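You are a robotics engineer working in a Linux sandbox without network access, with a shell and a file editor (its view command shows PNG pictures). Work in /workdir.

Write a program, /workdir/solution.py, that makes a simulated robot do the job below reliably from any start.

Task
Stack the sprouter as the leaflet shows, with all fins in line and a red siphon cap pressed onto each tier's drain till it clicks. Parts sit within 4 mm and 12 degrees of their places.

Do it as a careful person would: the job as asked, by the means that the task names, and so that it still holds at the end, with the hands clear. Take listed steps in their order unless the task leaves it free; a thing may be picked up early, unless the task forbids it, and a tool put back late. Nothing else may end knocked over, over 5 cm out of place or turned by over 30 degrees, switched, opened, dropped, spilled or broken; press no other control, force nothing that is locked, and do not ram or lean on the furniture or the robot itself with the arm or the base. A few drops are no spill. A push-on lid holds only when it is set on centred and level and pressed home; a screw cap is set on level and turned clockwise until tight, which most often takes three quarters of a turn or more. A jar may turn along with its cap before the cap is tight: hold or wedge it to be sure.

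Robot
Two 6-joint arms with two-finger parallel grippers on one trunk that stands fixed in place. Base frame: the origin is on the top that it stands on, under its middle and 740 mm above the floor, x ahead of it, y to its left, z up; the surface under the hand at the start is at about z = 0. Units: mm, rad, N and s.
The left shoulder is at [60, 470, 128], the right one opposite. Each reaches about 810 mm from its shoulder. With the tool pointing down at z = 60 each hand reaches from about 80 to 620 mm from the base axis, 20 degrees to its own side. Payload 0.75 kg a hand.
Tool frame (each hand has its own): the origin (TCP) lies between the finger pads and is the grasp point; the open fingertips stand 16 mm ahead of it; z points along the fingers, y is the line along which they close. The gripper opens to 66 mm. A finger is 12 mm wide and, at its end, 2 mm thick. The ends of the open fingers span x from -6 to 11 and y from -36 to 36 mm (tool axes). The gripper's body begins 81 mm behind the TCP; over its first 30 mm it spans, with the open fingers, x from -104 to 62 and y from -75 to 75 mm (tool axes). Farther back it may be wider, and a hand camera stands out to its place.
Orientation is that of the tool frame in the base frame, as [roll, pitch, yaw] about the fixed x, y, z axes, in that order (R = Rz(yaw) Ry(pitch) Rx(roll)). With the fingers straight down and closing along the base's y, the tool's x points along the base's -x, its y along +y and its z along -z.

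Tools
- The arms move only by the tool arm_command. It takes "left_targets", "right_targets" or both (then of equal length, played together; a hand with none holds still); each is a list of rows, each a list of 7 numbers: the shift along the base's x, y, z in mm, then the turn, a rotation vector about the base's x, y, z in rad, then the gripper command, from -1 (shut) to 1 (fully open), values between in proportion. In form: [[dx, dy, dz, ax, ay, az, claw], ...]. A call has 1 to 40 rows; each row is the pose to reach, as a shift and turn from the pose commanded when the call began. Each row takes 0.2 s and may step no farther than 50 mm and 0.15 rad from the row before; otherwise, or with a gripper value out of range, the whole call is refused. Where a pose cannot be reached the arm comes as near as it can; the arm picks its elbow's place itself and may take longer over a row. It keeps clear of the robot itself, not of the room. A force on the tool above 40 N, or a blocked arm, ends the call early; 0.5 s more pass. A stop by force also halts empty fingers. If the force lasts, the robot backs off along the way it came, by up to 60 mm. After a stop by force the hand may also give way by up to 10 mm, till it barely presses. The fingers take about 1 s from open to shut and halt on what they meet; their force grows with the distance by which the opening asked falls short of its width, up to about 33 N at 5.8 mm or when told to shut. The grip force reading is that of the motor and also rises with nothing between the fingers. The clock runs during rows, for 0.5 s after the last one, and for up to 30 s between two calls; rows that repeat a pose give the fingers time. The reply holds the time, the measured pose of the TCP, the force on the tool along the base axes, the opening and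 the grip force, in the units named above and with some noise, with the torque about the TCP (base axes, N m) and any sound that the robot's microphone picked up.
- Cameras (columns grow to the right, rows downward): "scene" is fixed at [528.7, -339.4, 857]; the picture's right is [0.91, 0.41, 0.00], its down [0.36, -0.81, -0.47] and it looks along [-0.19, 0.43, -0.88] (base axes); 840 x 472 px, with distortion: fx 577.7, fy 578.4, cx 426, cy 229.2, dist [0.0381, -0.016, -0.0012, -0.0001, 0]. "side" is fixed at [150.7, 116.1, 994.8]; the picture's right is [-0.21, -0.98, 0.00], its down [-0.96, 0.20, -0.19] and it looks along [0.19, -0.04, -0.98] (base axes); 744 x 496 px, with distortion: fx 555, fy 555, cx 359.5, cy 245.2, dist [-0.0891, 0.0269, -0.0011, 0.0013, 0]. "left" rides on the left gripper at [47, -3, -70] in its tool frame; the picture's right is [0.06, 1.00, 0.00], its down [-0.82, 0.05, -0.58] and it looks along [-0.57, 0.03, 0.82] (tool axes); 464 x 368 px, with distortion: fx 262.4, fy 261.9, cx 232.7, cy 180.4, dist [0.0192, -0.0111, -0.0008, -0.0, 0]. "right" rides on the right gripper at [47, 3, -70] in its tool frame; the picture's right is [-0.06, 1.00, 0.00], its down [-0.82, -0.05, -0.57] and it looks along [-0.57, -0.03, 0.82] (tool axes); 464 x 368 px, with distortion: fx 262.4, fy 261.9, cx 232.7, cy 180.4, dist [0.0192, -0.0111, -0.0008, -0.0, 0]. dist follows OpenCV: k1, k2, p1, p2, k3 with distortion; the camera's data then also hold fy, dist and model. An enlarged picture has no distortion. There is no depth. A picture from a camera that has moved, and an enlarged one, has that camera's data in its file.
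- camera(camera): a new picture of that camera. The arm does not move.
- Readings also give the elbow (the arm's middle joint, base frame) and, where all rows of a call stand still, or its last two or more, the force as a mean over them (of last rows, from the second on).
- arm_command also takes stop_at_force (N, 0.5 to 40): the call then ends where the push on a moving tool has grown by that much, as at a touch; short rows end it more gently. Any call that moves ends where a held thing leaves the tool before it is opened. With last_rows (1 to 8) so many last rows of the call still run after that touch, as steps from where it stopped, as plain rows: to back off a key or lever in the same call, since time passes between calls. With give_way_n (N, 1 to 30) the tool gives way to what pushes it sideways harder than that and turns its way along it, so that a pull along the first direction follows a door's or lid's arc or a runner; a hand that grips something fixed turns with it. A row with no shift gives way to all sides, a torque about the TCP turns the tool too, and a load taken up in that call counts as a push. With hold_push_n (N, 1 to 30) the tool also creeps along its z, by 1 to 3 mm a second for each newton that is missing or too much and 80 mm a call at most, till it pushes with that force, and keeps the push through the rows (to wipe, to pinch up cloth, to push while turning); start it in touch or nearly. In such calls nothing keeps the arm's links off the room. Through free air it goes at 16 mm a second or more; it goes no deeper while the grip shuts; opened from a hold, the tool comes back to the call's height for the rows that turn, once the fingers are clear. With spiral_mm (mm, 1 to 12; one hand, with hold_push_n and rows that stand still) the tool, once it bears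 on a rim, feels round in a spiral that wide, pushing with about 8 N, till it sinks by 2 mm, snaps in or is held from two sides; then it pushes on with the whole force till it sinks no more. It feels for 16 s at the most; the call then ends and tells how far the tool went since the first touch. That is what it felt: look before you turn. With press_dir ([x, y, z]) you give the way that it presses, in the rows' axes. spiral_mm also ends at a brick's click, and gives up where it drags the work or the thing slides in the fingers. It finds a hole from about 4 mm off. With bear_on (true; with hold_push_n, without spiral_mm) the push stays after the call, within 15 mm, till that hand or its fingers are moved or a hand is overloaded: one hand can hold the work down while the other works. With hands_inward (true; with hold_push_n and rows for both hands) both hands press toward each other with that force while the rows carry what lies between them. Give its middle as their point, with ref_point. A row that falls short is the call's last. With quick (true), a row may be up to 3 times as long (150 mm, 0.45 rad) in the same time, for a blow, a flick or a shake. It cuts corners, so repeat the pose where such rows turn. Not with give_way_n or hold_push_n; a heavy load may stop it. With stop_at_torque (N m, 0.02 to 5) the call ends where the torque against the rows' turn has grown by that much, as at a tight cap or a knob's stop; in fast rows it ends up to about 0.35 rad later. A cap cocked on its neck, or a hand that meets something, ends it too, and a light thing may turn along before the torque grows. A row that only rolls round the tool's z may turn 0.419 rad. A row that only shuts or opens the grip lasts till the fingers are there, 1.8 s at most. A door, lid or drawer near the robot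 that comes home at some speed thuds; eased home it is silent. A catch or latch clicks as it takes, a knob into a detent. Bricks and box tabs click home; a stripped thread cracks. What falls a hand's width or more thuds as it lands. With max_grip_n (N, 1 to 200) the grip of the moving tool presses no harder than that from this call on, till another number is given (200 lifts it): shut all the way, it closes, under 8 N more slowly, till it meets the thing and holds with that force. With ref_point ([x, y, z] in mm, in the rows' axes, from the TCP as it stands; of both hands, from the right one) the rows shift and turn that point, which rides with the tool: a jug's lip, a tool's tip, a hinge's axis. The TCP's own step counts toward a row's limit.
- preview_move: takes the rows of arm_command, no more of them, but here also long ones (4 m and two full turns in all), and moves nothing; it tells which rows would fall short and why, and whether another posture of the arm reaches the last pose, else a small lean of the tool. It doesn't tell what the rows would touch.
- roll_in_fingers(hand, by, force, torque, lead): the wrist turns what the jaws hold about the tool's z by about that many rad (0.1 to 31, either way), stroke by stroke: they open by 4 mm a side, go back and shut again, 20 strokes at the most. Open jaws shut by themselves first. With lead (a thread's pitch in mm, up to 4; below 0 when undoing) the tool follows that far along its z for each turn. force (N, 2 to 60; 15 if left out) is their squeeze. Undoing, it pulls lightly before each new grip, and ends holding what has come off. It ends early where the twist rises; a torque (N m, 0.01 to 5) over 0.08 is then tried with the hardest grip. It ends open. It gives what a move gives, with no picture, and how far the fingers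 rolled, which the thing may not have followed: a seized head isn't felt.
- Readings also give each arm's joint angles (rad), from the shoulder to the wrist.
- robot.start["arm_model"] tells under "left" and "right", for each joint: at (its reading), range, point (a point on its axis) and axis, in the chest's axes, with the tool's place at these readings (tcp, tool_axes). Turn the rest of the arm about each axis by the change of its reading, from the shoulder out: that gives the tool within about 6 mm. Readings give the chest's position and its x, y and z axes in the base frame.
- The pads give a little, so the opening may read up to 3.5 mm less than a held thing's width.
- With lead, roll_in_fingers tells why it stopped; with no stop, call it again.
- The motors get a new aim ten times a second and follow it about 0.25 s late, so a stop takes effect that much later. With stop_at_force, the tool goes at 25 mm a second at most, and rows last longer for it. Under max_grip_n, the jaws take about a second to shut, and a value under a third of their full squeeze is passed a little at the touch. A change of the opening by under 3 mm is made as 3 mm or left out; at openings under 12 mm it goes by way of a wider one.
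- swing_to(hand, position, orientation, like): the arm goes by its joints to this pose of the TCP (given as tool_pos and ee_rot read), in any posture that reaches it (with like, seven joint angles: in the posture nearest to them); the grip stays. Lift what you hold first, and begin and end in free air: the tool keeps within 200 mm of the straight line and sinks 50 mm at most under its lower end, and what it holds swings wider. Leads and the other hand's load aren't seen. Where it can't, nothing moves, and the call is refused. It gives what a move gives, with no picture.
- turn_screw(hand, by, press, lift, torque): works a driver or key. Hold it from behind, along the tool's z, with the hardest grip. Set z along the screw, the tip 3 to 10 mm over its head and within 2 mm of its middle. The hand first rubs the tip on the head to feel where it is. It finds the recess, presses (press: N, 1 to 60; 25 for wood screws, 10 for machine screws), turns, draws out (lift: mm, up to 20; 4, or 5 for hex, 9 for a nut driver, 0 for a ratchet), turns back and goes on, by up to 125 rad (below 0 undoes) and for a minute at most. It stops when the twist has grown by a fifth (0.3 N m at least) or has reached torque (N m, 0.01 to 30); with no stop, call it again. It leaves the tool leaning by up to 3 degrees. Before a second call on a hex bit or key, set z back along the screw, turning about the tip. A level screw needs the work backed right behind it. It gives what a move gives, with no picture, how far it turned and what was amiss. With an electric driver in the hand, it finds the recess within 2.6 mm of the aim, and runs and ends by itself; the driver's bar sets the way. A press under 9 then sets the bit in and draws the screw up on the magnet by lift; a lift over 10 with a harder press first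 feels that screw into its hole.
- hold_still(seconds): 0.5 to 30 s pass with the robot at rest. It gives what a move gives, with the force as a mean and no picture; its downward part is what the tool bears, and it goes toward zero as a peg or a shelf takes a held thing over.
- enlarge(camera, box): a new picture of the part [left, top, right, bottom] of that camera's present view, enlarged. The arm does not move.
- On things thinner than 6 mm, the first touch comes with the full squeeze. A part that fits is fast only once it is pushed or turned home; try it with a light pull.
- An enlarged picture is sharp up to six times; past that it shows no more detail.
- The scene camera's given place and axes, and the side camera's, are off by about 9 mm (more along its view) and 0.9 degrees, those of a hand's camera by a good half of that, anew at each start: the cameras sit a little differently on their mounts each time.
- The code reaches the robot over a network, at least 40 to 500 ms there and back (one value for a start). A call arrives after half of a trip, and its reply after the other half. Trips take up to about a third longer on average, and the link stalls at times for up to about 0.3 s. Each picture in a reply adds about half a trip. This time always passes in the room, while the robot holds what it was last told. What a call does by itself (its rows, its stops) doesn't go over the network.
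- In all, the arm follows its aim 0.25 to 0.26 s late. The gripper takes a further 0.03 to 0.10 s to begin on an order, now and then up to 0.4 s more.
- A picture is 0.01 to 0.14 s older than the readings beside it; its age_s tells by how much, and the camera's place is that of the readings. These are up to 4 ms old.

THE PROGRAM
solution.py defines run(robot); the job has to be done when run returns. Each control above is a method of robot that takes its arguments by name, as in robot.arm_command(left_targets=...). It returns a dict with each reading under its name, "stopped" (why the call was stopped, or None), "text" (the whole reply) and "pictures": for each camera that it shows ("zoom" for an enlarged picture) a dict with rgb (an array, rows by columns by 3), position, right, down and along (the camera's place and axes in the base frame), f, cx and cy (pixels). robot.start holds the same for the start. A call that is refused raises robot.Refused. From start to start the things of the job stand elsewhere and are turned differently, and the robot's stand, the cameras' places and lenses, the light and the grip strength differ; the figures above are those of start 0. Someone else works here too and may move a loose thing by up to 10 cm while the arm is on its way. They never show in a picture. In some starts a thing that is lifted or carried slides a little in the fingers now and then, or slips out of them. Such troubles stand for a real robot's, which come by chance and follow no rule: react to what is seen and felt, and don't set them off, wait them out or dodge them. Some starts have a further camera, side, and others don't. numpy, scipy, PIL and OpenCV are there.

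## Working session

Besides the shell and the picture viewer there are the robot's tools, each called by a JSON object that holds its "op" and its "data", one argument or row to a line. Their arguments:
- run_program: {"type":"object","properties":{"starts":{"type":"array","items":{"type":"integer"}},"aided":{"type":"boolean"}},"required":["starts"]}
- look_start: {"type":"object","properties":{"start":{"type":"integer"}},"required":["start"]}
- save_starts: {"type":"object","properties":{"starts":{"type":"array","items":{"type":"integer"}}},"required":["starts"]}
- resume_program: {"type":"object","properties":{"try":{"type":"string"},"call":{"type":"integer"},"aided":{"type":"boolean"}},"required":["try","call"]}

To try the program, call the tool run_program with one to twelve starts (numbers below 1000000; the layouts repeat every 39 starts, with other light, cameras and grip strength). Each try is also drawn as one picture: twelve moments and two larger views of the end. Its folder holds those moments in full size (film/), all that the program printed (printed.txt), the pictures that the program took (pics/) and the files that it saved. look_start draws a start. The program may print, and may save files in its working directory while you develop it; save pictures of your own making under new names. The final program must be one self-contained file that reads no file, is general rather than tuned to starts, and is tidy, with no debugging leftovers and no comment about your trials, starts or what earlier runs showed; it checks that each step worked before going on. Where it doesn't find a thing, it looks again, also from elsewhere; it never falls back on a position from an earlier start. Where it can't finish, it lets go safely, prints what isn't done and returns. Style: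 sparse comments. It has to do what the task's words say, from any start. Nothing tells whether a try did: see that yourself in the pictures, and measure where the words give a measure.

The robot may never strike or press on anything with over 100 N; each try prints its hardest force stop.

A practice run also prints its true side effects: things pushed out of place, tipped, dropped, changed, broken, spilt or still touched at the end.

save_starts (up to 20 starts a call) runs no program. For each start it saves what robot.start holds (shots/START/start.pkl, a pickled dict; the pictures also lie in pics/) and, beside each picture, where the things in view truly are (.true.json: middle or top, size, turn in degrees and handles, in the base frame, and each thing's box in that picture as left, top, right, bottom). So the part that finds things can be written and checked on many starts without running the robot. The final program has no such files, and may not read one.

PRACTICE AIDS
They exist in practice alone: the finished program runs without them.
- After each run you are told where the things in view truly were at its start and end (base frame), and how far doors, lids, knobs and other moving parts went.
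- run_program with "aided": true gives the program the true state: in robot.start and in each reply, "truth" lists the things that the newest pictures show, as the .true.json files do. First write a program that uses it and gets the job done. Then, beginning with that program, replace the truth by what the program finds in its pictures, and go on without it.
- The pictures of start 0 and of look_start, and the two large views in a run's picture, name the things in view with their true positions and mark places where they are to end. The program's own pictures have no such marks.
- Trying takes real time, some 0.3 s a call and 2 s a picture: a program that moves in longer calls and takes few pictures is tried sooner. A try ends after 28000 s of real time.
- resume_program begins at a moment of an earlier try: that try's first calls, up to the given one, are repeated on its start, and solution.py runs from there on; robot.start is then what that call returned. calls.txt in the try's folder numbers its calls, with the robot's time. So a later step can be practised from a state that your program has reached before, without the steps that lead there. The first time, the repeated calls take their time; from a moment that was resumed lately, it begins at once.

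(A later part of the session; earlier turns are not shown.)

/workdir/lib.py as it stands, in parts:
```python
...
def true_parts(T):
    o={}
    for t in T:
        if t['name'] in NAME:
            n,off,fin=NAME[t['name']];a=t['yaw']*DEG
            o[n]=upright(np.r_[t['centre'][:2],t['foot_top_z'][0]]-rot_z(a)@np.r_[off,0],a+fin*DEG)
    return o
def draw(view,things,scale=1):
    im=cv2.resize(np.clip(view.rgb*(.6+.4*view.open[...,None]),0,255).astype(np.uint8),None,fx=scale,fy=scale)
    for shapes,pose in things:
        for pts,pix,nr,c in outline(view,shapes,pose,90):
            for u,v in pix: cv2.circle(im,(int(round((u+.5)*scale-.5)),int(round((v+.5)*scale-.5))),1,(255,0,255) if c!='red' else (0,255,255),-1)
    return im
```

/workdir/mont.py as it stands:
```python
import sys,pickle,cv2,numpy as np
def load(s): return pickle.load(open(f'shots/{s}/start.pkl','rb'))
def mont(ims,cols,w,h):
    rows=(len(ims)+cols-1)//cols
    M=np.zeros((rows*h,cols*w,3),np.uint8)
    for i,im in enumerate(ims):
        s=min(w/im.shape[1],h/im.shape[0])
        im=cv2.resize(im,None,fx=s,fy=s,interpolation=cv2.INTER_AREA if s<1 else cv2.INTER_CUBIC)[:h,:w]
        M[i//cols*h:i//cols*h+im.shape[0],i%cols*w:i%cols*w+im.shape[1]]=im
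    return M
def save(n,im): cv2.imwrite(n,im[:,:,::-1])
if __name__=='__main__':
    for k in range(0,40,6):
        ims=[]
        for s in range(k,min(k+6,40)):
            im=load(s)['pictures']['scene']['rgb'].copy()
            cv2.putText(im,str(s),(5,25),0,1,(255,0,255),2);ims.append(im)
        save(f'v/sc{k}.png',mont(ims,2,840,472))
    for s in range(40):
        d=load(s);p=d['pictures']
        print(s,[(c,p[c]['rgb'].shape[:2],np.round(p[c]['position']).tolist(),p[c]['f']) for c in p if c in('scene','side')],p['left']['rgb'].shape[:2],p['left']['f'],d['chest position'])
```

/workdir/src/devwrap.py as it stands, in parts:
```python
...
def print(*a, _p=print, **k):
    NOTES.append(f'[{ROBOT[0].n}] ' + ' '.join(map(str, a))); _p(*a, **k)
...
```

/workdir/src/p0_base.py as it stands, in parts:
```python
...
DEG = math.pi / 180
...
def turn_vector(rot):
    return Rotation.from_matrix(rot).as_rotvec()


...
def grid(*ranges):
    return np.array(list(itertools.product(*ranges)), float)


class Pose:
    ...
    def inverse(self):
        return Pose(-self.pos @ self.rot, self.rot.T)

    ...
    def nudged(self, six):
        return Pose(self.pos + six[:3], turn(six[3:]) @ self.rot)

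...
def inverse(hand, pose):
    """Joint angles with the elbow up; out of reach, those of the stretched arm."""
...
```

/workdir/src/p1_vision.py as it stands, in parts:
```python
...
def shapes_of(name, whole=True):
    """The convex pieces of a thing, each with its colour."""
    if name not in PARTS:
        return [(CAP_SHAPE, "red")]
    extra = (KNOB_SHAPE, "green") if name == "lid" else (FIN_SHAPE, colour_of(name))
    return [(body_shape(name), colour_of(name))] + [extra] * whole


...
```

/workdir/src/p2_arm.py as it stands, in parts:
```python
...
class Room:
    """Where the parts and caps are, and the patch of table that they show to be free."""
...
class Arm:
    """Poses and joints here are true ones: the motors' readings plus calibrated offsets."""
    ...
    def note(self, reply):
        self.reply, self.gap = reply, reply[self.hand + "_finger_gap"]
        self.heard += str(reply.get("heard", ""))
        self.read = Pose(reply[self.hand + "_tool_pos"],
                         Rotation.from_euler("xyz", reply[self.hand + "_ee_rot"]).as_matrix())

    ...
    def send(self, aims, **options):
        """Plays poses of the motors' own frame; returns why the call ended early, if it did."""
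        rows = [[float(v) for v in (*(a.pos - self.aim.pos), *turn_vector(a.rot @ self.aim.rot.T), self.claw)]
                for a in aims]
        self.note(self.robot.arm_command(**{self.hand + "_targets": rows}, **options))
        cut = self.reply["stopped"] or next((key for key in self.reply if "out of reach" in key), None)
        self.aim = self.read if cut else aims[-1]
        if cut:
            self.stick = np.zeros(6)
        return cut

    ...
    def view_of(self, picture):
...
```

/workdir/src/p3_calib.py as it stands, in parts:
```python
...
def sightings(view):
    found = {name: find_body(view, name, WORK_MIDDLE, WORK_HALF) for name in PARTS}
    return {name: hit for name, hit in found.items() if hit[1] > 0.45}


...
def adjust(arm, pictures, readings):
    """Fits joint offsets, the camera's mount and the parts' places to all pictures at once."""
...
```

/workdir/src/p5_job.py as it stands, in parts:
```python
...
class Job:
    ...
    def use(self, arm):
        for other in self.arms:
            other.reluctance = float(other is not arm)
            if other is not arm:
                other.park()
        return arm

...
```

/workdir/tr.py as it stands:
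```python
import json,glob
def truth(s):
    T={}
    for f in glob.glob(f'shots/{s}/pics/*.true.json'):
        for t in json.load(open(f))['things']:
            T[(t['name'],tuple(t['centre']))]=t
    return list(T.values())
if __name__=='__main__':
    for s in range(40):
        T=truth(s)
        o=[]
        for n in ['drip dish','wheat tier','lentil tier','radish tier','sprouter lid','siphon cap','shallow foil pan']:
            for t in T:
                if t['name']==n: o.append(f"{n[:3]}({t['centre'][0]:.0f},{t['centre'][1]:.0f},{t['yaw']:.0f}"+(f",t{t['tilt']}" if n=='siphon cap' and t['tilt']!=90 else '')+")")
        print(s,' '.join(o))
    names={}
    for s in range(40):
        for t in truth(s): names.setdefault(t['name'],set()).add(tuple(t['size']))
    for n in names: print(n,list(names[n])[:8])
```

```bash
cd /workdir; cat src/p5_job.py
```

```text
# ---------------------------------------------------------------- the job

def level(pose, z):
    return upright([*pose.pos[:2], z], pose.yaw)


def nest_height(name):
    return sum(HEIGHT[below] - FOOT for below in PARTS[:PARTS.index(name)])


class Job:
    def __init__(self, robot):
        self.robot, self.room = robot, Room()
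        self.things = self.room.things
        self.arms = [Arm(robot, hand, self.room) for hand in SHOULDER]
        self.stacked, self.capped, self.names = ["dish"], [], (f"cap {k}" for k in itertools.count())
        self.carrying = None

    def use(self, arm):
        for other in self.arms:
            other.reluctance = float(other is not arm)
            if other is not arm:
                other.park()
        return arm

    def nearest_arm(self, point):
        return min(self.arms, key=lambda arm: norm(SHOULDER[arm.hand] - point) + 90 * arm.reluctance)

    def fixed_views(self):
        names = [name for name in ("scene", "side") if name in self.robot.start["pictures"]]
        pictures = [self.robot.camera(camera=name)["pictures"][name] for name in names]
        return [View(picture, given_pose(picture)) for picture in pictures]

    # ------------------------------------------------------------ finding and measuring

    def prepare(self):
        self.room.fence_in()
        for arm in self.arms:
            arm.park()
        views = self.fixed_views()
        self.things.update(consensus([sightings(view) for view in views]))
        self.room.fence_in()
        for arm in self.arms[::-1]:
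            seen, parts = calibrate(self.use(arm))
            note("calibrated", arm.hand, len(seen), arm.offsets / DEG, list(parts))
            views += seen
            self.things.update(parts)
            self.room.fence_in()
        for name in set(PARTS[:4]) & set(self.things):
            self.things[name] = max((find_fin(view, name, self.things[name]) for view in views[-6:]),
                                    key=lambda found: found[1])[0]
        self.note_caps(views)

    def loose_caps(self):
        return [name for name in self.things if name not in PARTS and name not in self.capped]

    def note_caps(self, views):
        """Takes red spots on which the views agree for caps, to be confirmed from close by."""
        spots = [spot for view in views for spot in red_spots(view)
                 if np.all(np.abs(spot - WORK_MIDDLE)[:2] < np.add(WORK_HALF, 60))]
        for name in self.loose_caps():
            del self.things[name]
        while spots and len(self.loose_caps()) < 3 - len(self.capped):
            group = max(([s for s in spots if norm(s - spot) < 22] for spot in spots), key=len)
            middle = np.median(group, 0)
            spots = [s for s in spots if norm(s - middle) >= 30]
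            self.things[next(self.names)] = upright(middle)
            note("cap spot", middle, len(group))

    def follow_moves(self, view):
        """Notes loose parts that now stand elsewhere."""
        for name in [name for name in PARTS if name in self.things and name not in self.stacked[1:]]:
            old = self.things[name]
            if old.pos[2] < 10 and (name != "dish" or len(self.stacked) == 1):
                pose, fit = find_body(view, name, old.pos, (130, 130))
                if fit > 0.6 and norm(pose.pos - old.pos) > 12:
                    self.things[name] = level(pose if name == "lid" else find_fin(view, name, pose)[0], 0)
                    note("moved", name, flat(self.things[name]))

    def search(self, name):
        """Looks for a part all over the table."""
        for view in self.survey():
            pose, fit = find_body(view, name, WORK_MIDDLE, WORK_HALF)
            if fit > 0.55:
                self.things[name] = level(pose, 0)
                return
        raise Trouble(f"the {name} part is not to be seen")

    def survey(self):
        for arm in self.arms:
            arm.park()
        yield from self.fixed_views()
        for y, x in itertools.product((-130, 30, 190, 350, 490), (200, 360, 510)):
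            point = np.array([x, y, 0.0])
            with contextlib.suppress(Trouble):
                yield self.use(self.nearest_arm(point)).view_from_above(point, 330)

    def inspect_part(self, arm, name):
        """Measures a part from above; the pose is as seen, tilted or not."""
        tried = []
        for attempt in range(5):
            guess = self.things[name]
            view = self.use(arm).view_from_above(guess.pos + 25 * UP, 260, tried)
            self.follow_moves(view)
            pose, fit = find_body(view, name, self.things[name].pos, (60, 60), guess.pos[2])
            if fit > 0.45 and norm(pose.pos - guess.pos) > 30:
                self.things[name] = level(pose, guess.pos[2])
                continue
            tried.append(arm.joints)
            if fit > 0.45:
                view = arm.zoom(view, pose.pos + 25 * UP, 105)
                pose, fin = (find_vents(view, pose), 1) if name == "lid" else find_fin(view, name, pose)
                seen, fit = fit_pose(view, shapes_of(name), pose, [3, 3, 3, 0.05, 0.05, 0.05 * (name != "lid") + 1e-6], 6)
                flat_, _ = fit_pose(view, shapes_of(name), level(seen, guess.pos[2]),
                                    [2, 2, 1e-3, 1e-6, 1e-6, 0.03 * (name != "lid") + 1e-6], 3)
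                note("inspect", name, flat(seen), flat(flat_), round(fit, 2), round(fin, 2))
                if fit > 0.5 and fin > 0.35:
                    self.things[name] = flat_ if seen.tilt < 1.8 * DEG and abs(seen.pos[2] - guess.pos[2]) < 3 else seen
                    return seen
            elif attempt >= 1:
                break
        self.search(name)
        raise Trouble(f"the {name} part is not where it was")

    def floor_under(self, point):
        floors = [pose.pos[2] + (HEIGHT[name] if name == "lid" else TIER_FLOOR) for name, pose in self.things.items()
                  if name in PARTS and norm((pose.pos - point)[:2]) < RADIUS]
        return max(floors, default=0.0)

    def inspect_cap(self, arm, name):
        tried = []
        for _ in range(3):
            near = self.things[name].pos
            floor = self.floor_under(near)
            view = self.use(arm).view_from_above(near, 210, tried)
            self.follow_moves(view)
            others = [self.things[other].pos for other in self.things if other not in PARTS and other != name]
            spots = [s for s in red_spots(view, floor + CAP_RADIUS)
                     if norm(s - near) < 135 and all(norm(s - other) > 17 for other in others)]
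            spot = min(spots, key=lambda s: norm(s - near), default=None)
            if spot is not None and norm(spot - near) > 35:
                self.things[name] = upright(spot)
                continue
            tried.append(arm.joints)
            if spot is not None:
                pose, fit = fit_cap(arm.zoom(view, spot, 28), spot, floor)
                note("inspect", name, flat(pose), pose and pose.axis, round(fit, 2))
                if fit > 0.55:
                    self.things[name] = pose
                    return
        del self.things[name]
        raise Trouble("a cap is not where it was")

    def confirm(self, arm, name, pose):
        """A last look from close by; the refined pose."""
        view = arm.look()
        if name in PARTS:
            spread, reach = [1.5, 1.5, 0.3, 1e-3, 1e-3, 1e-3], 3 * view.scale(pose.pos)
        else:
            view = arm.zoom(view, pose.pos, 28)
            spread, reach = [*(0.3 + 2 * np.abs(np.cross(pose.rot[2], UP[None].repeat(3, 0) * 0 + np.eye(3))).sum(1) / 1), 1e-3, 1e-3, 1e-3], 3 * view.scale(pose.pos)
            spread[:3] = 2.3 - 2 * np.abs(pose.rot[2])
        seen, fit = fit_pose(view, shapes_of(name), pose, spread, reach)
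        note("confirm", name, seen.pos - pose.pos, round(fit, 2))
        if fit < 0.35 or norm(seen.pos - pose.pos) > 4:
            raise Trouble(f"the {name} has moved")
        return seen

    # ------------------------------------------------------------ handling

    def pick(self, name, move):
        arm, grasp = self.use(move.arm), move.grasp
        arm.set_opening(grasp.gap)
        arm.approach(move.start @ grasp.tool, 42)
        start = self.confirm(arm, name, move.start)
        hold = start @ grasp.tool
        arm.settle(hold.shifted(10 * UP), 1.2)
        arm.settle(hold)
        arm.grip(0)
        note("gripped", name, arm.gap, err(arm, hold))
        if not max(grasp.width - 4, 0.8) < arm.gap < grasp.width + 1.5:
            raise Trouble(f"the {name} is not in the fingers")
        del self.things[name]
        self.carrying = (name, move._replace(start=start))
        arm.hold(name, grasp.tool.inverse())

    def release(self, pose):
        name, move = self.carrying
        move.arm.grip(move.grasp.gap)
        move.arm.load, self.carrying, self.things[name] = None, None, pose
        move.arm.withdraw()

    def put_down(self, goal):
        name, move = self.carrying
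        arm, tool = move.arm, goal @ move.grasp.tool
        arm.settle(tool.shifted(11 * UP), 0.6)
        met = arm.lower(tool, 5, -4)
        note("put down", name, met, err(arm, tool))
        arm.slide(arm.pose.shifted(0.5 * UP), free=False)
        self.release(goal)

    def carry_part(self, goal):
        name, move = self.carrying
        arm, tool = move.arm, move.grasp.tool
        poses = [pose @ tool for pose in carry_poses(arm.pose @ tool.inverse(), goal)]
        arm.slide(poses[0], stride=15)
        spy(self, arm, name)
        arm.slide(*poses[1:])
        spy(self, arm, name)

    def carry_cap(self, goal, rise):
        name, move = self.carrying
        move.arm.withdraw()
        spy(self, move.arm, name)
        move.arm.approach(goal @ move.grasp.tool, rise)
        spy(self, move.arm, name)

    def recover(self):
        """Puts back whatever is still held and gets the hand clear."""
        arm = next((arm for arm in self.arms if not arm.parked), None)
        if self.carrying:
            name, move = self.carrying
            if arm.gap > max(move.grasp.width - 4, 0.8):
                self.carry_part(move.start) if name in PARTS else self.carry_cap(move.start, 20)
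                return self.put_down(move.start)
            self.things[name] = level(arm.pose @ move.grasp.tool.inverse(), 0 if name in PARTS else CAP_RADIUS)
            arm.load, self.carrying = None, None
        if arm:
            arm.grip(max(arm.gap + 12, 22) if arm.claw == -1 else arm.gap)
            arm.withdraw()

    def attempt(self, step, *arguments, tries):
        """Repeats a step, which returns True once it has seen that it is done."""
        for _ in range(tries):
            try:
                if step(*arguments):
                    return
            except Trouble as trouble:
                print(f"Trying again: {trouble}.")
                self.recover()
        raise Trouble("too many attempts")

    # ------------------------------------------------------------ steps

    def goals_for(self, name):
        goal = level(self.things[self.stacked[-1]], nest_height(name))
        return spun(goal, YAWS[::3]) if name == "lid" else [goal]

    def stack_part(self, name):
        below = self.stacked[-1]
        for missing in {name, below} - set(self.things):
            self.search(missing)
        move = plan_part(self.arms, name, self.goals_for(name), self.room)
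        arm = move.arm if move else self.nearest_arm(self.things[name].pos)
        if self.things[name].pos[2] < 15 and (move is None or move.goal.pos[2] > 15):
            self.inspect_part(arm, below)
        self.inspect_part(arm, name)
        move = plan_part([arm], name, self.goals_for(name), self.room) if move is None or move.goal.pos[2] > 15 else plan_part(self.arms, name, self.goals_for(name), self.room)
        if move is None:
            raise Trouble(f"no way to carry the {name}")
        note("plan", name, arm.hand, round(move.cost, 1), flat(move.start @ move.grasp.tool), flat(move.goal))
        self.pick(name, move)
        self.carry_part(move.goal)
        self.put_down(move.goal)
        if move.goal.pos[2] < 15:
            return False
        seen = self.inspect_part(arm, name)
        off = move.goal.inverse() @ seen
        note("placed", name, flat(off))
        spy(self, arm, name)
        if norm(off.pos[:2]) < 3.5 and abs(off.pos[2]) < 3 and off.tilt < 1.8 * DEG and abs(wrap(off.yaw, math.pi / 4 if name == "lid" else 2 * math.pi)) < 5 * DEG:
            self.stacked.append(name)
            return True
        return False

    def seat_of(self, tier):
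        return self.things[tier] @ Pose(drain_of(tier) + (DRAIN_SEAT + CAP_HALF) * UP)

    def cap_tier(self, tier):
        if not self.loose_caps():
            views = []
            for view in self.survey():
                views.append(view)
                self.note_caps(views[-1:])
                if self.loose_caps():
                    break
            return False
        seat = self.seat_of(tier)
        name = min(self.loose_caps(), key=lambda cap: norm(self.things[cap].pos - SHOULDER["left"]) - 1000 * (cap == getattr(self, "current", None)))
        self.current = name
        self.inspect_cap(self.nearest_arm(self.things[name].pos), name)
        looker = next(arm for arm in self.arms if not arm.parked)
        move = plan_cap(self.arms, name, seat, self.room)
        if move and move.arm is not looker:
            self.inspect_cap(move.arm, name)
            move = plan_cap([move.arm], name, seat, self.room) if move.goal.pos[2] > 20 else plan_cap(self.arms, name, seat, self.room)
        if move is None:
            raise Trouble("no way to take the cap")
        note("plan", name, move.arm.hand, round(move.cost, 1), flat(move.start @ move.grasp.tool), flat(move.goal))
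        self.pick(name, move)
        if move.goal.pos[2] < 20:
            self.carry_cap(move.goal, 25)
            self.put_down(move.goal)
            return False
        return self.insert(tier)

    def insert(self, tier):
        name, move = self.carrying
        arm, tool, seat = move.arm, move.grasp.tool, move.goal
        top = seat.pos + (DRAIN_TOP - DRAIN_SEAT - CAP_HALF) * UP
        self.carry_cap(seat, 42)
        bore = find_bore(arm.zoom(arm.look(), top + 10 * UP, 32), top)
        note("bore", None if bore is None else bore - top)
        if bore is None:
            raise Trouble("the drain is not to be seen")
        seat = seat.shifted(bore - top)
        arm.settle((seat @ tool).shifted(15 * UP), 0.6)
        met = arm.lower(seat @ tool, 9, -6)
        note("met", met, err(arm, seat @ tool))
        if met is None or met > 5:
            arm.slide((seat @ tool).shifted(30 * UP))
            raise Trouble("the cap missed the drain")
        arm.press(tool.inverse().pos, 28)
        snapped = "snap" in arm.heard
        note("pressed", arm.heard, err(arm, seat @ tool))
        self.release(seat)
        spy(self, arm, name)
        if snapped:
            self.capped.append(name)
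        return snapped

    def work(self):
        self.prepare()
        for tier in TIERS:
            self.attempt(self.stack_part, tier, tries=6)
            self.attempt(self.cap_tier, tier, tries=12)
        self.attempt(self.stack_part, "lid", tries=6)


def run(robot):
    job = Job(robot)
    try:
        job.work()
        print("The sprouter is stacked.")
    except Trouble as trouble:
        print(f"Not finished: {trouble}.")
    for arm in job.arms:
        arm.park()
```

```bash
cd /workdir; wc runs/015_start2/notes.txt; cut -c1-190 runs/015_start2/notes.txt | head -120
```

```text
  183  2571 13417 runs/015_start2/notes.txt
[26] calibrated right 9 [ 0.3 -0.1  0.1 -0.3  1.1  2.3] ['dish', 'green', 'lid', 'teal', 'yellow']
[50] calibrated left 5 [-0.5  0.2 -0.5 -1.7 -0.5 -3.6] ['teal']
[50] cap spot [460.8 -88.2   9. ] 7
[50] cap spot [ 399.  -105.8    9. ] 6
[50] cap spot [505.4 430.2   9. ] 6
[53] inspect dish [ 288.   169.2    0.3 -169.5    0.6] [ 288.   169.2    0.  -169.5    0. ] 0.92 0.66
[56] inspect green [198.5 -50.5  -0.  167.6   0.5] [198.4 -50.3  -0.  167.6   0. ] 0.99 0.98
[56] plan green left 0.2 [ 167.5    4.1   32.7 -147.4  180. ] [ 288.   169.2   34.  -169.5    0. ]
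[66] confirm green [ 0.3 -0.2 -0. ] 0.96
[71] gripped green 1.7 [-0.8 -0.1 -0.8 -0.1  0.2 -0.2]
[74]    spy green [198.5 -49.5  53.8] true [194.0, -43.0, 76.0] -101.0 tilt 1 [53.0, 99.0] gap 1.7
[78]    spy green [286.3 167.2  77.8] true [277.0, 171.0, 99.0] -78.0 tilt 1 [77.0, 121.0] gap 1.7
[88] put down green None [ 0.3 -1.  -1.7 -0.5 -0.  -0. ]
[93] moved yellow [477.1 230.    0.  108.    0. ]
[94] inspect green [ 287.6  169.7   32.9 -169.4    0.4] [ 287.7  169.8   34.  -169.3    0. ] 0.99 1.0
[94] placed green [ 0.2 -0.6 -1.1  0.1  0.4]
[96]    spy green [287.7 169.8  34. ] true [279.0, 173.0, 54.0] -78.0 tilt 0 [33.0, 75.0] gap 65.9
[99] inspect cap 2 [509.4 418.7   6.1 -74.   89.4] [ 0.5 -0.8  0. ] 0.94
[99] plan cap 2 left 5.0 [506.5 417.1  19.4  32.1 179.3] [ 200.   75.    9. -120.   90.]
[108] confirm cap 2 [ 0.  -1.2  1.4] 0.99
[119] gripped cap 2 24.1 [-0.7  0.1  0.3 -0.1  0.2  0.2]
[123]    spy cap 2 [510.2 418.6  93.5] true [509.0, 428.0, 95.0] -49.0 tilt 90 [86.0, 104.0] gap 24.1
[131]    spy cap 2 [199.6  74.   33.8] true [205.0, 76.0, 35.0] -145.0 tilt 91 [26.0, 45.0] gap 24.1
[139] put down cap 2 4.41 [ 0.   0.2  4.4 -0.3  0.  -0.2]
[145] inspect cap 2 [200.   77.1   8.4  60.   90.2] [-0.5 -0.9 -0. ] 0.95
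[145] plan cap 2 left 0.6 [ 196.8   71.4   19.5 -120.   134.8] [175.    0.   12.5 180.    0. ]
[151] confirm cap 2 [ 0.5  0.6 -0.7] 0.7
[158] gripped cap 2 16.8 [ 0.6 -0.6 -0.3 -0.1  0.1  0. ]
[162]    spy cap 2 [201.8  77.3  86.5] true [205.0, 81.0, 89.0] 154.0 tilt 91 [78.0, 100.0] gap 16.8
[170]    spy cap 2 [174.8   0.4  36.1] true [181.0, 3.0, 36.0] 15.0 tilt 0 [23.0, 48.0] gap 16.8
[177] put down cap 2 8.42 [-0.9 -0.7  8.4 -0.3  0.2  0. ]
[183] inspect cap 2 [175.2  -2.7  11.8   0.  179.2] [ 0. -0. -1.] 0.81
[183] plan cap 2 left 0.4 [186.2  -2.7  18.4 179.7 135.7] [325.  25.   9.  30.  90.]
[190] confirm cap 2 [ 0.7 -0.4 -0.8] 0.68
[203] gripped cap 2 16.8 [-0.4 -0.7  1.2 -0.2 -0.  -0.2]
[207]    spy cap 2 [175.3  -4.5  93.8] true [180.0, -2.0, 95.0] 13.0 tilt 0 [83.0, 108.0] gap 16.8
[216]    spy cap 2 [325.2  23.8  33.1] true [328.0, 28.0, 33.0] 117.0 tilt 89 [22.0, 44.0] gap 16.8
[226] put down cap 2 0.14 [ 0.   1.2  0.1 -0.1 -0.1 -0. ]
[232] inspect cap 2 [323.3  25.8   6.4  45.2  90.3] [-0.9 -0.5 -0. ] 0.97
[232] plan cap 2 left 4.2 [324.9  23.   19.6 120.5 179.7] [ 325.   25.    9. -150.   90.]
[240] confirm cap 2 [ 0.  -0.8  1.1] 0.82
[250] gripped cap 2 24.1 [-1.6  1.5 -1.6  0.5  0.4  0.3]
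[254]    spy cap 2 [323.7  22.4  90.4] true [329.0, 26.0, 94.0] 123.0 tilt 90 [83.0, 105.0] gap 24.1
[262]    spy cap 2 [325.7  25.2  32.7] true [330.0, 29.0, 36.0] 122.0 tilt 90 [25.0, 47.0] gap 24.1
[270] put down cap 2 5.2 [-0.  -1.2  5.2 -0.5  0.1 -0. ]
[276] inspect cap 2 [325.3  23.6   9.1  29.5  90.8] [-0.9 -0.5 -0. ] 0.93
[276] plan cap 2 left 0.4 [315.5  18.1  15.4  29.1 134.2] [150.  -25.   12.5 180.    0. ]
[281] confirm cap 2 [ 0.2 -0.4 -1.3] 0.91
[289] gripped cap 2 16.8 [ 0.3 -0.2  0.2  0.2 -0.3 -0.3]
[293]    spy cap 2 [326.9  22.4  89.1] true [331.0, 28.0, 90.0] 122.0 tilt 91 [79.0, 101.0] gap 16.8
[304]    spy cap 2 [149.8 -25.8  38.2] true [156.0, -23.0, 37.0] 17.0 tilt 1 [25.0, 50.0] gap 16.8
[311] put down cap 2 8.15 [ 0.7 -1.4  8.2 -0.2 -0.3  0.3]
[317] inspect cap 2 [149.6 -26.4  13.   -0.    1.2] [0. 0. 1.] 0.82
[317] plan cap 2 left 0.2 [152.7 -28.   26.7 150.  178.8] [ 318.2  175.5   54.  -169.3    0. ]
[323] confirm cap 2 [-0.5  0.5  0.2] 0.67
[332] gripped cap 2 17.0 [ 0.5 -1.1  0.4 -0.2 -0.1  0. ]
[336]    spy cap 2 [150.8 -28.   93. ] true [156.0, -26.0, 93.0] 27.0 tilt 0 [80.0, 105.0] gap 17.0
[342]    spy cap 2 [318.  176.   95.1] true [320.0, 182.0, 94.0] 67.0 tilt 1 [81.0, 107.0] gap 17.0
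[344] bore [-0.2 -0.1  0. ]
[351] met 12.22 [ 0.7 -0.8 12.2 -0.2 -0.3  0.4]
[352] Trying again: the cap missed the drain.
[356]    spy cap 2 [317.9 173.  165.9] true [319.0, 179.0, 165.0] 67.0 tilt 1 [153.0, 178.0] gap 17.0
[365]    spy cap 2 [150.1 -26.4  33.6] true [156.0, -24.0, 33.0] 27.0 tilt 0 [20.0, 45.0] gap 16.8
[373] put down cap 2 4.57 [-0.5 -0.4  4.6  0.   0.1  0.1]
[379] inspect cap 2 [148.5 -24.9  13.2   0.    0.8] [-0.  0.  1.] 0.73
[379] plan cap 2 left 0.2 [151.1 -26.5  27.  150.  179.2] [ 318.2  175.5   54.  -169.3    0. ]
[388] confirm cap 2 [-0.4 -0.3  0.1] 0.76
[399] gripped cap 2 16.8 [-0.6  0.2  0.8  0.1  0.1  0.1]
[403]    spy cap 2 [147.6 -26.6  97.2] true [154.0, -25.0, 96.0] 27.0 tilt 0 [84.0, 109.0] gap 16.8
[410]    spy cap 2 [319.1 176.2  95.3] true [322.0, 182.0, 94.0] 67.0 tilt 1 [81.0, 107.0] gap 16.8
[412] bore [-0.2 -0.1  0. ]
[419] met 11.52 [-0.2  0.3 11.5 -0.2 -0.2 -0.3]
[420] Trying again: the cap missed the drain.
[424]    spy cap 2 [321.4 174.7 167.2] true [324.0, 181.0, 166.0] 67.0 tilt 1 [153.0, 178.0] gap 16.8
[431]    spy cap 2 [148.5 -25.7  32.8] true [155.0, -24.0, 32.0] 27.0 tilt 0 [19.0, 44.0] gap 16.8
[439] put down cap 2 7.0 [-0.8 -2.6  7.  -1.2 -0.  -0. ]
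[445] inspect cap 2 [148.6 -32.1  13.2   0.    1. ] [-0.  0.  1.] 0.91
[445] plan cap 2 left 0.2 [151.2 -33.6  26.9 150.  179. ] [ 318.2  175.5   54.  -169.3    0. ]
[449] confirm cap 2 [-0.4  0.1  0.3] 0.82
[460] gripped cap 2 16.8 [-0.6  0.8 -0.1  0.4  0.1  0.1]
[464]    spy cap 2 [144.9 -31.6  94.4] true [151.0, -30.0, 94.0] 26.0 tilt 1 [81.0, 106.0] gap 16.8
[471]    spy cap 2 [318.6 175.8  95.7] true [321.0, 181.0, 95.0] 67.0 tilt 1 [82.0, 108.0] gap 16.8
[473] bore [ 0.  -0.2 -0. ]
[480] met 0.48 [ 0.7 -0.8  0.5 -0.1  0.1  0.3]
[488] pressed snap [ 0.6 -0.5 -0.8 -0.2 -0.2  0. ]
[492]    spy cap 2 [318.2 175.3  54. ] true [321.0, 180.0, 53.0] 67.0 tilt 0 [40.0, 65.0] gap 31.9
[495] inspect green [ 288.9  169.    32.6 -169.4    0.1] [ 288.8  168.9   34.  -169.5    0. ] 0.93 0.99
[498] inspect yellow [479.  231.4   0.7 108.6   0.4] [479.1 231.4   0.  108.7   0. ] 0.85 0.85
[498] plan yellow left 0.3 [454.4 173.9  32.7 153.7 180. ] [ 288.8  168.9   70.  -169.5    0. ]
[505] confirm yellow [-0.3 -0.3 -0.1] 1.0
[515] gripped yellow 1.7 [ 0.6 -1.6 -0.2 -0.1 -0.1 -0.1]
[518]    spy yellow [478.8 230.7  55.1] true [474.0, 243.0, 77.0] -41.0 tilt 1 [54.0, 99.0] gap 1.7
[522]    spy yellow [293.3 168.8 108.7] true [289.0, 168.0, 129.0] 42.0 tilt 3 [104.0, 154.0] gap 1.7
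[529] put down yellow -1.51 [ 0.7 -0.1 -1.5 -0.3 -0.2 -0.4]
[535] inspect yellow [ 288.5  169.    68.6 -169.6    0.4] [ 288.6  169.    70.  -169.6    0. ] 0.96 0.72
[535] placed yellow [ 0.3 -0.1 -1.4 -0.1  0.4]
[537]    spy yellow [288.6 169.   70. ] true [286.0, 170.0, 89.0] 41.0 tilt 0 [68.0, 110.0] gap 65.9
[541] inspect cap 1 [ 400.1 -108.5    9.   134.9   90.1] [ 0.5 -0.9 -0. ] 0.96
[541] plan cap 1 right 0.1 [ 398.4 -105.6   20.7  -60.2  179.9] [250.   0.   9. -30.  90.]
[548] confirm cap 1 [-0.8  0.1 -0.7] 0.66
[558] gripped cap 1 16.4 [ 0.5  1.1 -0.  -0.1 -0.1  0.1]
[562]    spy cap 1 [ 401.6 -105.    92.4] true [407.0, -107.0, 94.0] -155.0 tilt 90 [85.0, 103.0] gap 16.4
[571]    spy cap 1 [249.9   0.6  33.1] true [256.0, -1.0, 34.0] -117.0 tilt 90 [25.0, 43.0] gap 16.4
[578] put down cap 1 7.83 [ 1.1  1.   7.8  0.6 -0.1 -0.2]
[584] inspect cap 1 [245.    1.8   6.6 -15.7  89.8] [ 0.9 -0.5  0. ] 0.95
[584] plan cap 1 right 0.0 [242.1   3.6  18.3 -31.4 179.8] [250.   0.   9. -30.  90.]
[593] confirm cap 1 [ 0.4 -0.2  0.7] 0.95
[606] gripped cap 1 16.8 [-0.5 -0.7  1.2 -0.1  0.2  0.3]
[610]    spy cap 1 [246.1   3.4  91.3] true [252.0, 2.0, 92.0] -122.0 tilt 89 [81.0, 104.0] gap 16.8
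[620]    spy cap 1 [249.9   0.4  34.8] true [256.0, -1.0, 35.0] -121.0 tilt 90 [23.0, 47.0] gap 16.8
[627] put down cap 1 8.46 [ 1.2 -0.1  8.5  0.2 -0.2  0.1]
[633] inspect cap 1 [252.    1.6   7.  -16.5  90. ] [ 0.8 -0.5  0. ] 0.93
[633] plan cap 1 right 0.0 [254.7  -0.2  18.7 147.  179.9] [250.   0.   9. -30.  90.]
[639] confirm cap 1 [ 1.1 -0.7  0.4] 0.96
[649] gripped cap 1 16.8 [-0.7  1.3  1.4  0.5  0.2  0.1]
[653]    spy cap 1 [253.1   4.7  92. ] true [259.0, 4.0, 93.0] -123.0 tilt 90 [82.0, 104.0] gap 16.8
[660]    spy cap 1 [250.1   0.4  33. ] true [256.0, -1.0, 34.0] -122.0 tilt 90 [23.0, 45.0] gap 16.8
[668] put down cap 1 4.61 [ 1.3  1.   4.6  0.8 -0.3  0.3]
[674] inspect cap 1 [249.2  -4.2   6.3 -14.9  90. ] [ 0.9 -0.5  0. ] 0.91
[674] plan cap 1 right 4.2 [ 250.8   -1.3   19.5 -119.8  180. ] [250.   0.   9. -30.  90.]
```

```bash
cd /workdir; cut -c1-190 runs/015_start2/notes.txt | tail -63; ls runs/015_start2 runs/015_start2/pics | head -30; ls runs/015_start2/pics | wc -l
```

```text
[681] confirm cap 1 [-0.8  1.   1.5] 0.77
[690] gripped cap 1 24.4 [ 1.8  0.  -0.   0.1 -0.1 -0. ]
[694]    spy cap 1 [250.9  -4.9  93.9] true [256.0, -6.0, 95.0] -121.0 tilt 89 [82.0, 108.0] gap 24.4
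[701]    spy cap 1 [250.3  -0.3  33.3] true [255.0, -2.0, 34.0] -121.0 tilt 89 [22.0, 47.0] gap 24.4
[709] put down cap 1 4.73 [ 0.2  0.7  4.7  0.6 -0.2  0. ]
[715] inspect cap 1 [247.5   1.    8.9 135.3  90.4] [ 0.9 -0.5 -0. ] 0.77
[715] plan cap 1 right 0.4 [253.2  -2.3  20.  -29.3 134.6] [325.   25.   12.5   0.    0. ]
[724] confirm cap 1 [ 0.1 -0.3 -0.4] 0.71
[733] gripped cap 1 16.8 [ 0.   0.4 -0.3 -0.3 -0.   0.2]
[737]    spy cap 1 [248.7   2.2  86.4] true [254.0, 1.0, 87.0] -119.0 tilt 90 [75.0, 100.0] gap 16.8
[748]    spy cap 1 [325.5  23.3  34.9] true [330.0, 23.0, 36.0] -133.0 tilt 0 [24.0, 49.0] gap 16.8
[756] put down cap 1 6.33 [-1.1 -0.   6.3  0.3 -0.2  0.4]
[762] inspect cap 1 [319.3  23.1  12.7  -0.  178.8] [-0. -0. -1.] 0.89
[762] plan cap 1 right 0.4 [308.3  23.2  19.4   0.1 136.2] [250.   0.   9. 150.  90.]
[768] confirm cap 1 [-1.3  0.1 -0.6] 0.64
[777] gripped cap 1 16.6 [-0.2 -0.3 -0.5  0.1 -0.1 -0.1]
[781]    spy cap 1 [317.4  25.   89.8] true [325.0, 24.0, 92.0] -136.0 tilt 1 [79.0, 105.0] gap 16.6
[789]    spy cap 1 [249.6   0.4  34.8] true [256.0, -1.0, 33.0] -121.0 tilt 89 [20.0, 46.0] gap 16.6
[796] put down cap 1 9.69 [ 0.6  0.5  9.7  0.7 -0.3  0. ]
[802] inspect cap 1 [247.8  -2.1   7.4 165.7  90.2] [ 0.9 -0.5 -0. ] 0.69
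[802] plan cap 1 right 0.0 [250.7  -3.7  19.1 151.4 179.8] [250.   0.   9. -30.  90.]
[811] confirm cap 1 [ 1.1 -0.1 -0.1] 0.87
[821] gripped cap 1 16.8 [-0.6 -0.7  0.5 -0.1  0.4 -0.1]
[825]    spy cap 1 [250.9   0.3  92.3] true [256.0, -1.0, 94.0] -120.0 tilt 90 [82.0, 106.0] gap 16.8
[835]    spy cap 1 [250.   -1.7  32.4] true [255.0, -2.0, 34.0] -121.0 tilt 89 [22.0, 47.0] gap 16.8
[845] put down cap 1 None [-1.  -0.7 -1.7 -0.3  0.2  0.1]
[851] inspect cap 1 [249.8  -0.7   7.3 -15.2  89.9] [ 0.9 -0.5  0. ] 0.99
[851] plan cap 1 right 0.0 [247.    1.   19.  -30.4 179.9] [250.   0.   9. -30.  90.]
[858] confirm cap 1 [-1.3  0.2  0.2] 0.92
[869] gripped cap 1 16.8 [-0.9  1.6 -0.2  0.5  0.2 -0. ]
[873]    spy cap 1 [247.9   1.9  85.7] true [255.0, 0.0, 88.0] -121.0 tilt 90 [75.0, 100.0] gap 16.8
[880]    spy cap 1 [249.2   0.3  34. ] true [257.0, -2.0, 36.0] -120.0 tilt 90 [23.0, 49.0] gap 16.8
[886] put down cap 1 None [ 1.1 -0.2 -1.9 -0.3 -0.   0.1]
[892] inspect cap 1 [250.6  -2.6   6.7 -30.1  89.4] [ 0.9 -0.5  0. ] 0.88
[892] plan cap 1 right 0.0 [247.7  -0.9  18.3 -30.2 179.4] [250.   0.   9. -30.  90.]
[901] confirm cap 1 [ 0.  -0.4  0.5] 0.85
[914] gripped cap 1 16.8 [ 2.6 -2.1 -2.2 -0.1  0.  -0.3]
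[918]    spy cap 1 [254.4  -5.9  82. ] true [258.0, -6.0, 87.0] -122.0 tilt 89 [74.0, 100.0] gap 16.8
[925]    spy cap 1 [249.9   0.1  33.1] true [254.0, 0.0, 37.0] -121.0 tilt 90 [24.0, 50.0] gap 16.8
[932] put down cap 1 9.13 [ 1.3  1.3  9.1  0.6 -0.1 -0.1]
[938] inspect cap 1 [243.   13.2   6.6 -48.1  89.8] [ 0.8 -0.6  0. ] 0.96
[938] plan cap 1 right 0.0 [240.3  15.2  18.3 -36.2 179.8] [225.  25.   9. -30.  90.]
[947] confirm cap 1 [ 0.3 -0.5  0.8] 0.95
[958] gripped cap 1 16.8 [-0.5 -1.7 -1.5 -0.5  0.   0.1]
[962]    spy cap 1 [242.3  11.   87.7] true [248.0, 10.0, 91.0] 55.0 tilt 90 [81.0, 102.0] gap 16.8
[970]    spy cap 1 [224.6  26.   33.9] true [230.0, 25.0, 37.0] 57.0 tilt 91 [26.0, 48.0] gap 16.8
[976] put down cap 1 None [ 0.3  1.  -3.   0.4 -0.1  0. ]
[982] inspect cap 1 [224.7  27.2   6.9 -30.   89.8] [ 0.9 -0.5  0. ] 0.95
[982] plan cap 1 right 0.0 [227.5  25.6  18.6 150.1 179.8] [225.  25.   9. -30.  90.]
[992] confirm cap 1 [ 1.  -1.   0.6] 0.97
[1005] gripped cap 1 16.8 [ 0.1 -0.1 -0.2  0.1  0.   0. ]
[1009]    spy cap 1 [225.8  28.6  91.5] true [231.0, 28.0, 93.0] 61.0 tilt 90 [82.0, 104.0] gap 16.8
[1016]    spy cap 1 [225.9  24.6  33.2] true [231.0, 24.0, 35.0] 59.0 tilt 90 [24.0, 46.0] gap 16.8
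[1024] put down cap 1 5.15 [ 1.   2.2  5.2  0.4 -0.1 -0. ]
[1030] inspect cap 1 [223.8  27.1   7.9 -30.9  89.3] [ 0.8 -0.5  0. ] 0.94
[1030] plan cap 1 right 0.4 [229.2  23.8  19.2 -31.9 135.7] [325.   25.   12.5   0.    0. ]
[1037] confirm cap 1 [-0.4  0.2  0.4] 0.78
[1050] gripped cap 1 16.8 [ 0.2  1.1 -1.   0.2 -0.2 -0.2]
[1054]    spy cap 1 [224.7  30.   83.2] true [230.0, 29.0, 85.0] 59.0 tilt 90 [74.0, 96.0] gap 16.8
[1063]    spy cap 1 [326.   24.2  37.3] true [330.0, 23.0, 38.0] 163.0 tilt 0 [25.0, 50.0] gap 16.8
[1070] put down cap 1 8.92 [ 0.   0.5  8.9  0.6 -0.3  0.2]
[1073] Not finished: too many attempts.
[1075] calls 1075
runs/015_start2:
calls.txt
film
film.png
log.pkl
notes.txt
pics
printed.txt
solution.py

runs/015_start2/pics:
000_left.json
000_left.png
000_right.json
000_right.png
000_scene.json
000_scene.png
000_side.json
000_side.png
005_scene.json
005_scene.png
006_side.json
006_side.png
012_right.json
012_right.png
014_right.json
014_right.png
017_right.json
017_right.png
019_right.json
540
```

```bash
cd /workdir; cat lib.py t2.py zs.py; cat > q1.py <<'E'
import pickle,sys,numpy as np
L=pickle.load(open(f'runs/{sys.argv[1]}/log.pkl','rb'))
last={}
n=-1
for name,kw,r in L:
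    if name=='mark': continue
    n+=1
    for t in r.get('truth') or []:
        k=t['name']; c=np.array(t['centre'])
        if 'cap' in k: continue
        if k not in last or np.abs(c-last[k]).max()>3:
            if any(w in k for w in('tier','lid','dish')): print(n,r.get('t'),k,c,t.get('yaw'))
            last[k]=c
E
python3 q1.py 015_start2; head -60 runs/015_start2/calls.txt | cut -c1-120 | awk 'NR%6==0'
```

```text
import glob,pickle,time,json,sys
for _f in sorted(glob.glob('/workdir/src/p[0-9]*.py')): exec(compile(open(_f).read(),_f,'exec'))
from mont import load,mont,save
from tr import truth
np.set_printoptions(precision=2,suppress=True,linewidth=170)
NAME={'drip dish':('dish',(0,-11),-90),'wheat tier':('green',(0,-11),-90),'lentil tier':('yellow',(-6.5,0),150),'radish tier':('teal',(6.5,0),30),'sprouter lid':('lid',(0,0),0)}
def true_parts(T):
    o={}
    for t in T:
        if t['name'] in NAME:
            n,off,fin=NAME[t['name']];a=t['yaw']*DEG
            o[n]=upright(np.r_[t['centre'][:2],t['foot_top_z'][0]]-rot_z(a)@np.r_[off,0],a+fin*DEG)
    return o
def draw(view,things,scale=1):
    im=cv2.resize(np.clip(view.rgb*(.6+.4*view.open[...,None]),0,255).astype(np.uint8),None,fx=scale,fy=scale)
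    for shapes,pose in things:
        for pts,pix,nr,c in outline(view,shapes,pose,90):
            for u,v in pix: cv2.circle(im,(int(round((u+.5)*scale-.5)),int(round((v+.5)*scale-.5))),1,(255,0,255) if c!='red' else (0,255,255),-1)
    return im
from lib import *
class Rb: pass
for s in (3,10,28):
  L=pickle.load(open(f'runs/006_start{s}/log.pkl','rb'));T=true_parts(truth(s))
  for h in('left','right'):
    rb=Rb();rb.start=L[0][1];A=Arm(rb,h,Room());P=[];Rd=[]
    for t,r in L:
        if t=='move':A.note(r)
        if t=='pic'+h:P.append(r['pictures'][h]);Rd.append(A.read)
    k=len(P)//9
    for sl in(slice(0,None,k),slice(1,None,k)):
        t=time.time();A.room.parts={};n=adjust(A,P[sl][:9],Rd[sl][:9])
        m=A.given_mount.inverse()@A.mount
        print(s,h,n,A.offsets/DEG,m.pos,turn_vector(m.rot)/DEG,' '.join(n[0]+str((p.pos-T[n].pos)[:2].round(1)) for n,p in A.room.parts.items()),round(time.time()-t))
import sys,glob
from mont import *
run=sorted(glob.glob('runs/*'))[-1] if sys.argv[1]=='last' else glob.glob(f'runs/{sys.argv[1]}*')[0]
fs=sorted(glob.glob(run+'/pics/'+sys.argv[2]))
sl=slice(*[int(x) if x else None for x in sys.argv[6].split(':')]) if len(sys.argv)>6 else slice(None)
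fs=fs[sl]
ims=[]
for f in fs:
    im=cv2.imread(f)[:,:,::-1].copy();cv2.putText(im,f.split('/')[-1][:-4],(3,14),0,.5,(255,0,255),1);ims.append(im)
print(run,len(fs))
save('v/a.png',mont(ims,int(sys.argv[3]),int(sys.argv[4]),int(sys.argv[5])))
0 0.0 drip dish [279. 172.  20.] -79.0
0 0.0 wheat tier [193. -45.  21.] -102.0
0 0.0 lentil tier [475. 244.  21.] -40.0
0 0.0 radish tier [248. 411.  21.] -179.0
0 0.0 sprouter lid [474.  40.  17.] -96.0
72 148.4 wheat tier [194. -43.  76.] -101.0
75 152.9 wheat tier [277. 171.  99.] -78.0
79 155.3 wheat tier [279. 172.  67.] -78.0
85 161.4 wheat tier [278. 173.  61.] -78.0
87 163.4 wheat tier [279. 173.  55.] -78.0
516 612.7 lentil tier [474. 243.  76.] -41.0
519 617.2 lentil tier [362. 209. 127.] 6.0
520 620.6 lentil tier [289. 168. 129.] 42.0
523 622.2 lentil tier [282. 169. 102.] 42.0
525 624.2 lentil tier [286. 169. 102.] 42.0
526 625.2 lentil tier [287. 169.  97.] 41.0
528 627.2 lentil tier [287. 169.  91.] 41.0
6 14.6 s arm_command
12 27.2 s arm_command
18 35.3 s arm_command
24 45.2 s camera
30 68.9 s arm_command
36 80.1 s arm_command
42 91.9 s arm_command
48 103.5 s arm_command
54 122.2 s arm_command
60 135.2 s arm_command
```

```bash
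cd /workdir; cat > t4.py <<'E'
from lib import *
class Rb: pass
def load_cal(run,h):
    L=[x for x in pickle.load(open(glob.glob(f'runs/{run}*')[0]+'/log.pkl','rb')) if x[0]!='mark']
    rb=Rb();rb.start=L[0][2];A=Arm(rb,h,Room());P=[];Rd=[]
    for t,kw,r in L[1:]:
        if t=='arm_command':A.note(r)
        if t=='camera' and kw['camera']==h and len(P)<9:P.append(r['pictures'][h]);Rd.append(A.read)
    return L,A,P,Rd
if __name__=='__main__':
  for h in sys.argv[2:]:
    L,A,P,Rd=load_cal(sys.argv[1],h);T=true_parts(L[0][2]['truth'])
    t=time.time();seen,parts=adjust(A,P,Rd)
    m=A.given_mount.inverse()@A.mount
    print(h,len(seen),A.offsets/DEG,m.pos,turn_vector(m.rot)/DEG,' '.join(n+str((p.pos-T[n].pos)[:2].round(1)) for n,p in parts.items()),round(time.time()-t))
    ims=[]
    for p in P:
        v=A.view_of(p);S=sightings(v);print({n:(np.round(q.pos-T[n].pos).tolist(),round(f,2)) for n,(q,f) in S.items()})
        ims.append(draw(v,[(shapes_of(n,False),q) for n,q in parts.items()]))
    save('v/a.png',mont(ims,3,464,368))
E
python3 t4.py 015 right left
```

```text
right 9 [ 0.25 -0.06  0.11 -0.33  1.1   2.26] [-3.44  3.09 -8.32] [ 0.17  0.54 -0.58] dish[-5.6  1. ] green[-5.   0.9] lid[-6.1  0.9] teal[-6.8  1.7] yellow[-5.5  2.1] 10
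{'dish': ([-6.0, 0.0, 1.0], np.float64(0.49)), 'green': ([-6.0, 1.0, -1.0], np.float64(0.95)), 'lid': ([-6.0, 1.0, -0.0], np.float64(1.0))}
{'green': ([-6.0, 1.0, -2.0], np.float64(0.95))}
{'dish': ([-5.0, 0.0, 1.0], np.float64(0.88)), 'green': ([-4.0, 1.0, 0.0], np.float64(0.98)), 'teal': ([-8.0, 12.0, -4.0], np.float64(0.78))}
{'dish': ([-6.0, 1.0, 0.0], np.float64(0.71)), 'green': ([-5.0, 1.0, 0.0], np.float64(0.96)), 'teal': ([-6.0, 3.0, -1.0], np.float64(0.88))}
{'dish': ([-6.0, 1.0, 1.0], np.float64(0.94)), 'yellow': ([-5.0, 3.0, -0.0], np.float64(0.97)), 'teal': ([-6.0, 5.0, -1.0], np.float64(1.0)), 'lid': ([-6.0, 1.0, -0.0], np.float64(0.85))}
{'dish': ([-6.0, 0.0, 1.0], np.float64(1.0)), 'green': ([-5.0, 1.0, -0.0], np.float64(0.99)), 'yellow': ([-6.0, 1.0, 0.0], np.float64(0.88)), 'teal': ([-7.0, 4.0, -0.0], np.float64(0.72)), 'lid': ([-4.0, 2.0, -1.0], np.float64(1.0))}
{'green': ([-5.0, 1.0, -0.0], np.float64(1.0)), 'lid': ([-6.0, 1.0, -0.0], np.float64(1.0))}
{'green': ([-6.0, 0.0, -6.0], np.float64(0.71))}
{'dish': ([-6.0, 1.0, -0.0], np.float64(0.95)), 'green': ([-7.0, 0.0, -5.0], np.float64(0.84)), 'lid': ([-6.0, 1.0, -0.0], np.float64(1.0))}
left 5 [-0.49  0.21 -0.5  -1.67 -0.48 -3.62] [-1.16  2.35 -4.2 ] [0.45 0.31 0.43] teal[ 2.4 -5.4] 11
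{'dish': ([-2.0, -5.0, 2.0], np.float64(0.57)), 'teal': ([3.0, -6.0, 1.0], np.float64(0.89))}
{'dish': ([-2.0, -6.0, 1.0], np.float64(0.93)), 'green': ([-5.0, -3.0, 0.0], np.float64(0.96))}
{'dish': ([-2.0, -5.0, 1.0], np.float64(0.64)), 'yellow': ([-2.0, -8.0, 2.0], np.float64(0.96)), 'teal': ([3.0, -6.0, 1.0], np.float64(0.83))}
{'dish': ([-2.0, -5.0, 2.0], np.float64(0.76)), 'green': ([-5.0, -3.0, 1.0], np.float64(0.89)), 'yellow': ([-2.0, -9.0, 1.0], np.float64(0.8))}
{'dish': ([-2.0, -5.0, 0.0], np.float64(0.67)), 'yellow': ([-2.0, -8.0, -1.0], np.float64(0.82)), 'teal': ([3.0, -5.0, -0.0], np.float64(0.64)), 'lid': ([-2.0, -12.0, -2.0], np.float64(0.88))}
{'dish': ([-2.0, -5.0, 1.0], np.float64(0.98)), 'teal': ([2.0, -6.0, 1.0], np.float64(0.96))}
{'dish': ([-87.0, -416.0, -1.0], np.float64(0.47)), 'green': ([-11.0, -11.0, -6.0], np.float64(0.85)), 'yellow': ([0.0, -8.0, -4.0], np.float64(0.64)), 'teal': ([1.0, -6.0, -1.0], np.float64(0.88))}
{'dish': ([-24.0, -424.0, 6.0], np.float64(0.63)), 'green': ([-8.0, -8.0, -4.0], np.float64(0.81)), 'teal': ([1.0, -10.0, -9.0], np.float64(0.8)), 'lid': ([-23.0, -287.0, 4.0], np.float64(0.72))}
{'dish': ([-2.0, -6.0, 0.0], np.float64(0.79)), 'green': ([-5.0, -3.0, 1.0], np.float64(0.93))}
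```

```bash
cd /workdir; cat > q2.py <<'E'
from lib import *
import matplotlib; matplotlib.use('Agg'); import matplotlib.pyplot as plt
L=[x for x in pickle.load(open(glob.glob(f'runs/{sys.argv[1]}*')[0]+'/log.pkl','rb')) if x[0]!='mark']
def rd(r,h): return Pose(r[h+'_tool_pos'],Rotation.from_euler('xyz',r[h+'_ee_rot']).as_matrix())
fig,ax=plt.subplots(2,6,figsize=(18,7))
for i,h in enumerate(('left','right')):
    C=rd(L[0][2],h);prev=inverse(h,C);E=[];D=[];N=[]
    for n,(t,kw,r) in enumerate(L):
        if t=='arm_command' and h+'_targets' in kw:
            row=np.array(kw[h+'_targets'][-1]);C0=C;C=C.nudged(row[:6])
            if r['stopped']:print('stop',n,r['stopped']);C=rd(r,h)
            q=inverse(h,rd(r,h));
            rows=np.array(kw[h+'_targets'])
            if len(rows)>1 and np.allclose(rows[-1],rows[-2]):
                E.append((inverse(h,C)-q)/DEG);D.append((q-prev)/DEG);N.append(n)
            prev=q
    E=np.array(E);D=np.array(D)
    for j in range(6):
        ax[i,j].scatter(np.sign(D[:,j])*np.log10(1+np.abs(D[:,j])*10),E[:,j],c=N,s=6);ax[i,j].grid();ax[i,j].set_title(f'{h} j{j+1}')
plt.tight_layout();plt.savefig('v/a.png',dpi=70)
E
python3 q2.py 015
```

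```text
Traceback (most recent call last):
  File "/workdir/q2.py", line 2, in <module>
    import matplotlib; matplotlib.use('Agg'); import matplotlib.pyplot as plt
    ^^^^^^^^^^^^^^^^^
ModuleNotFoundError: No module named 'matplotlib'
```

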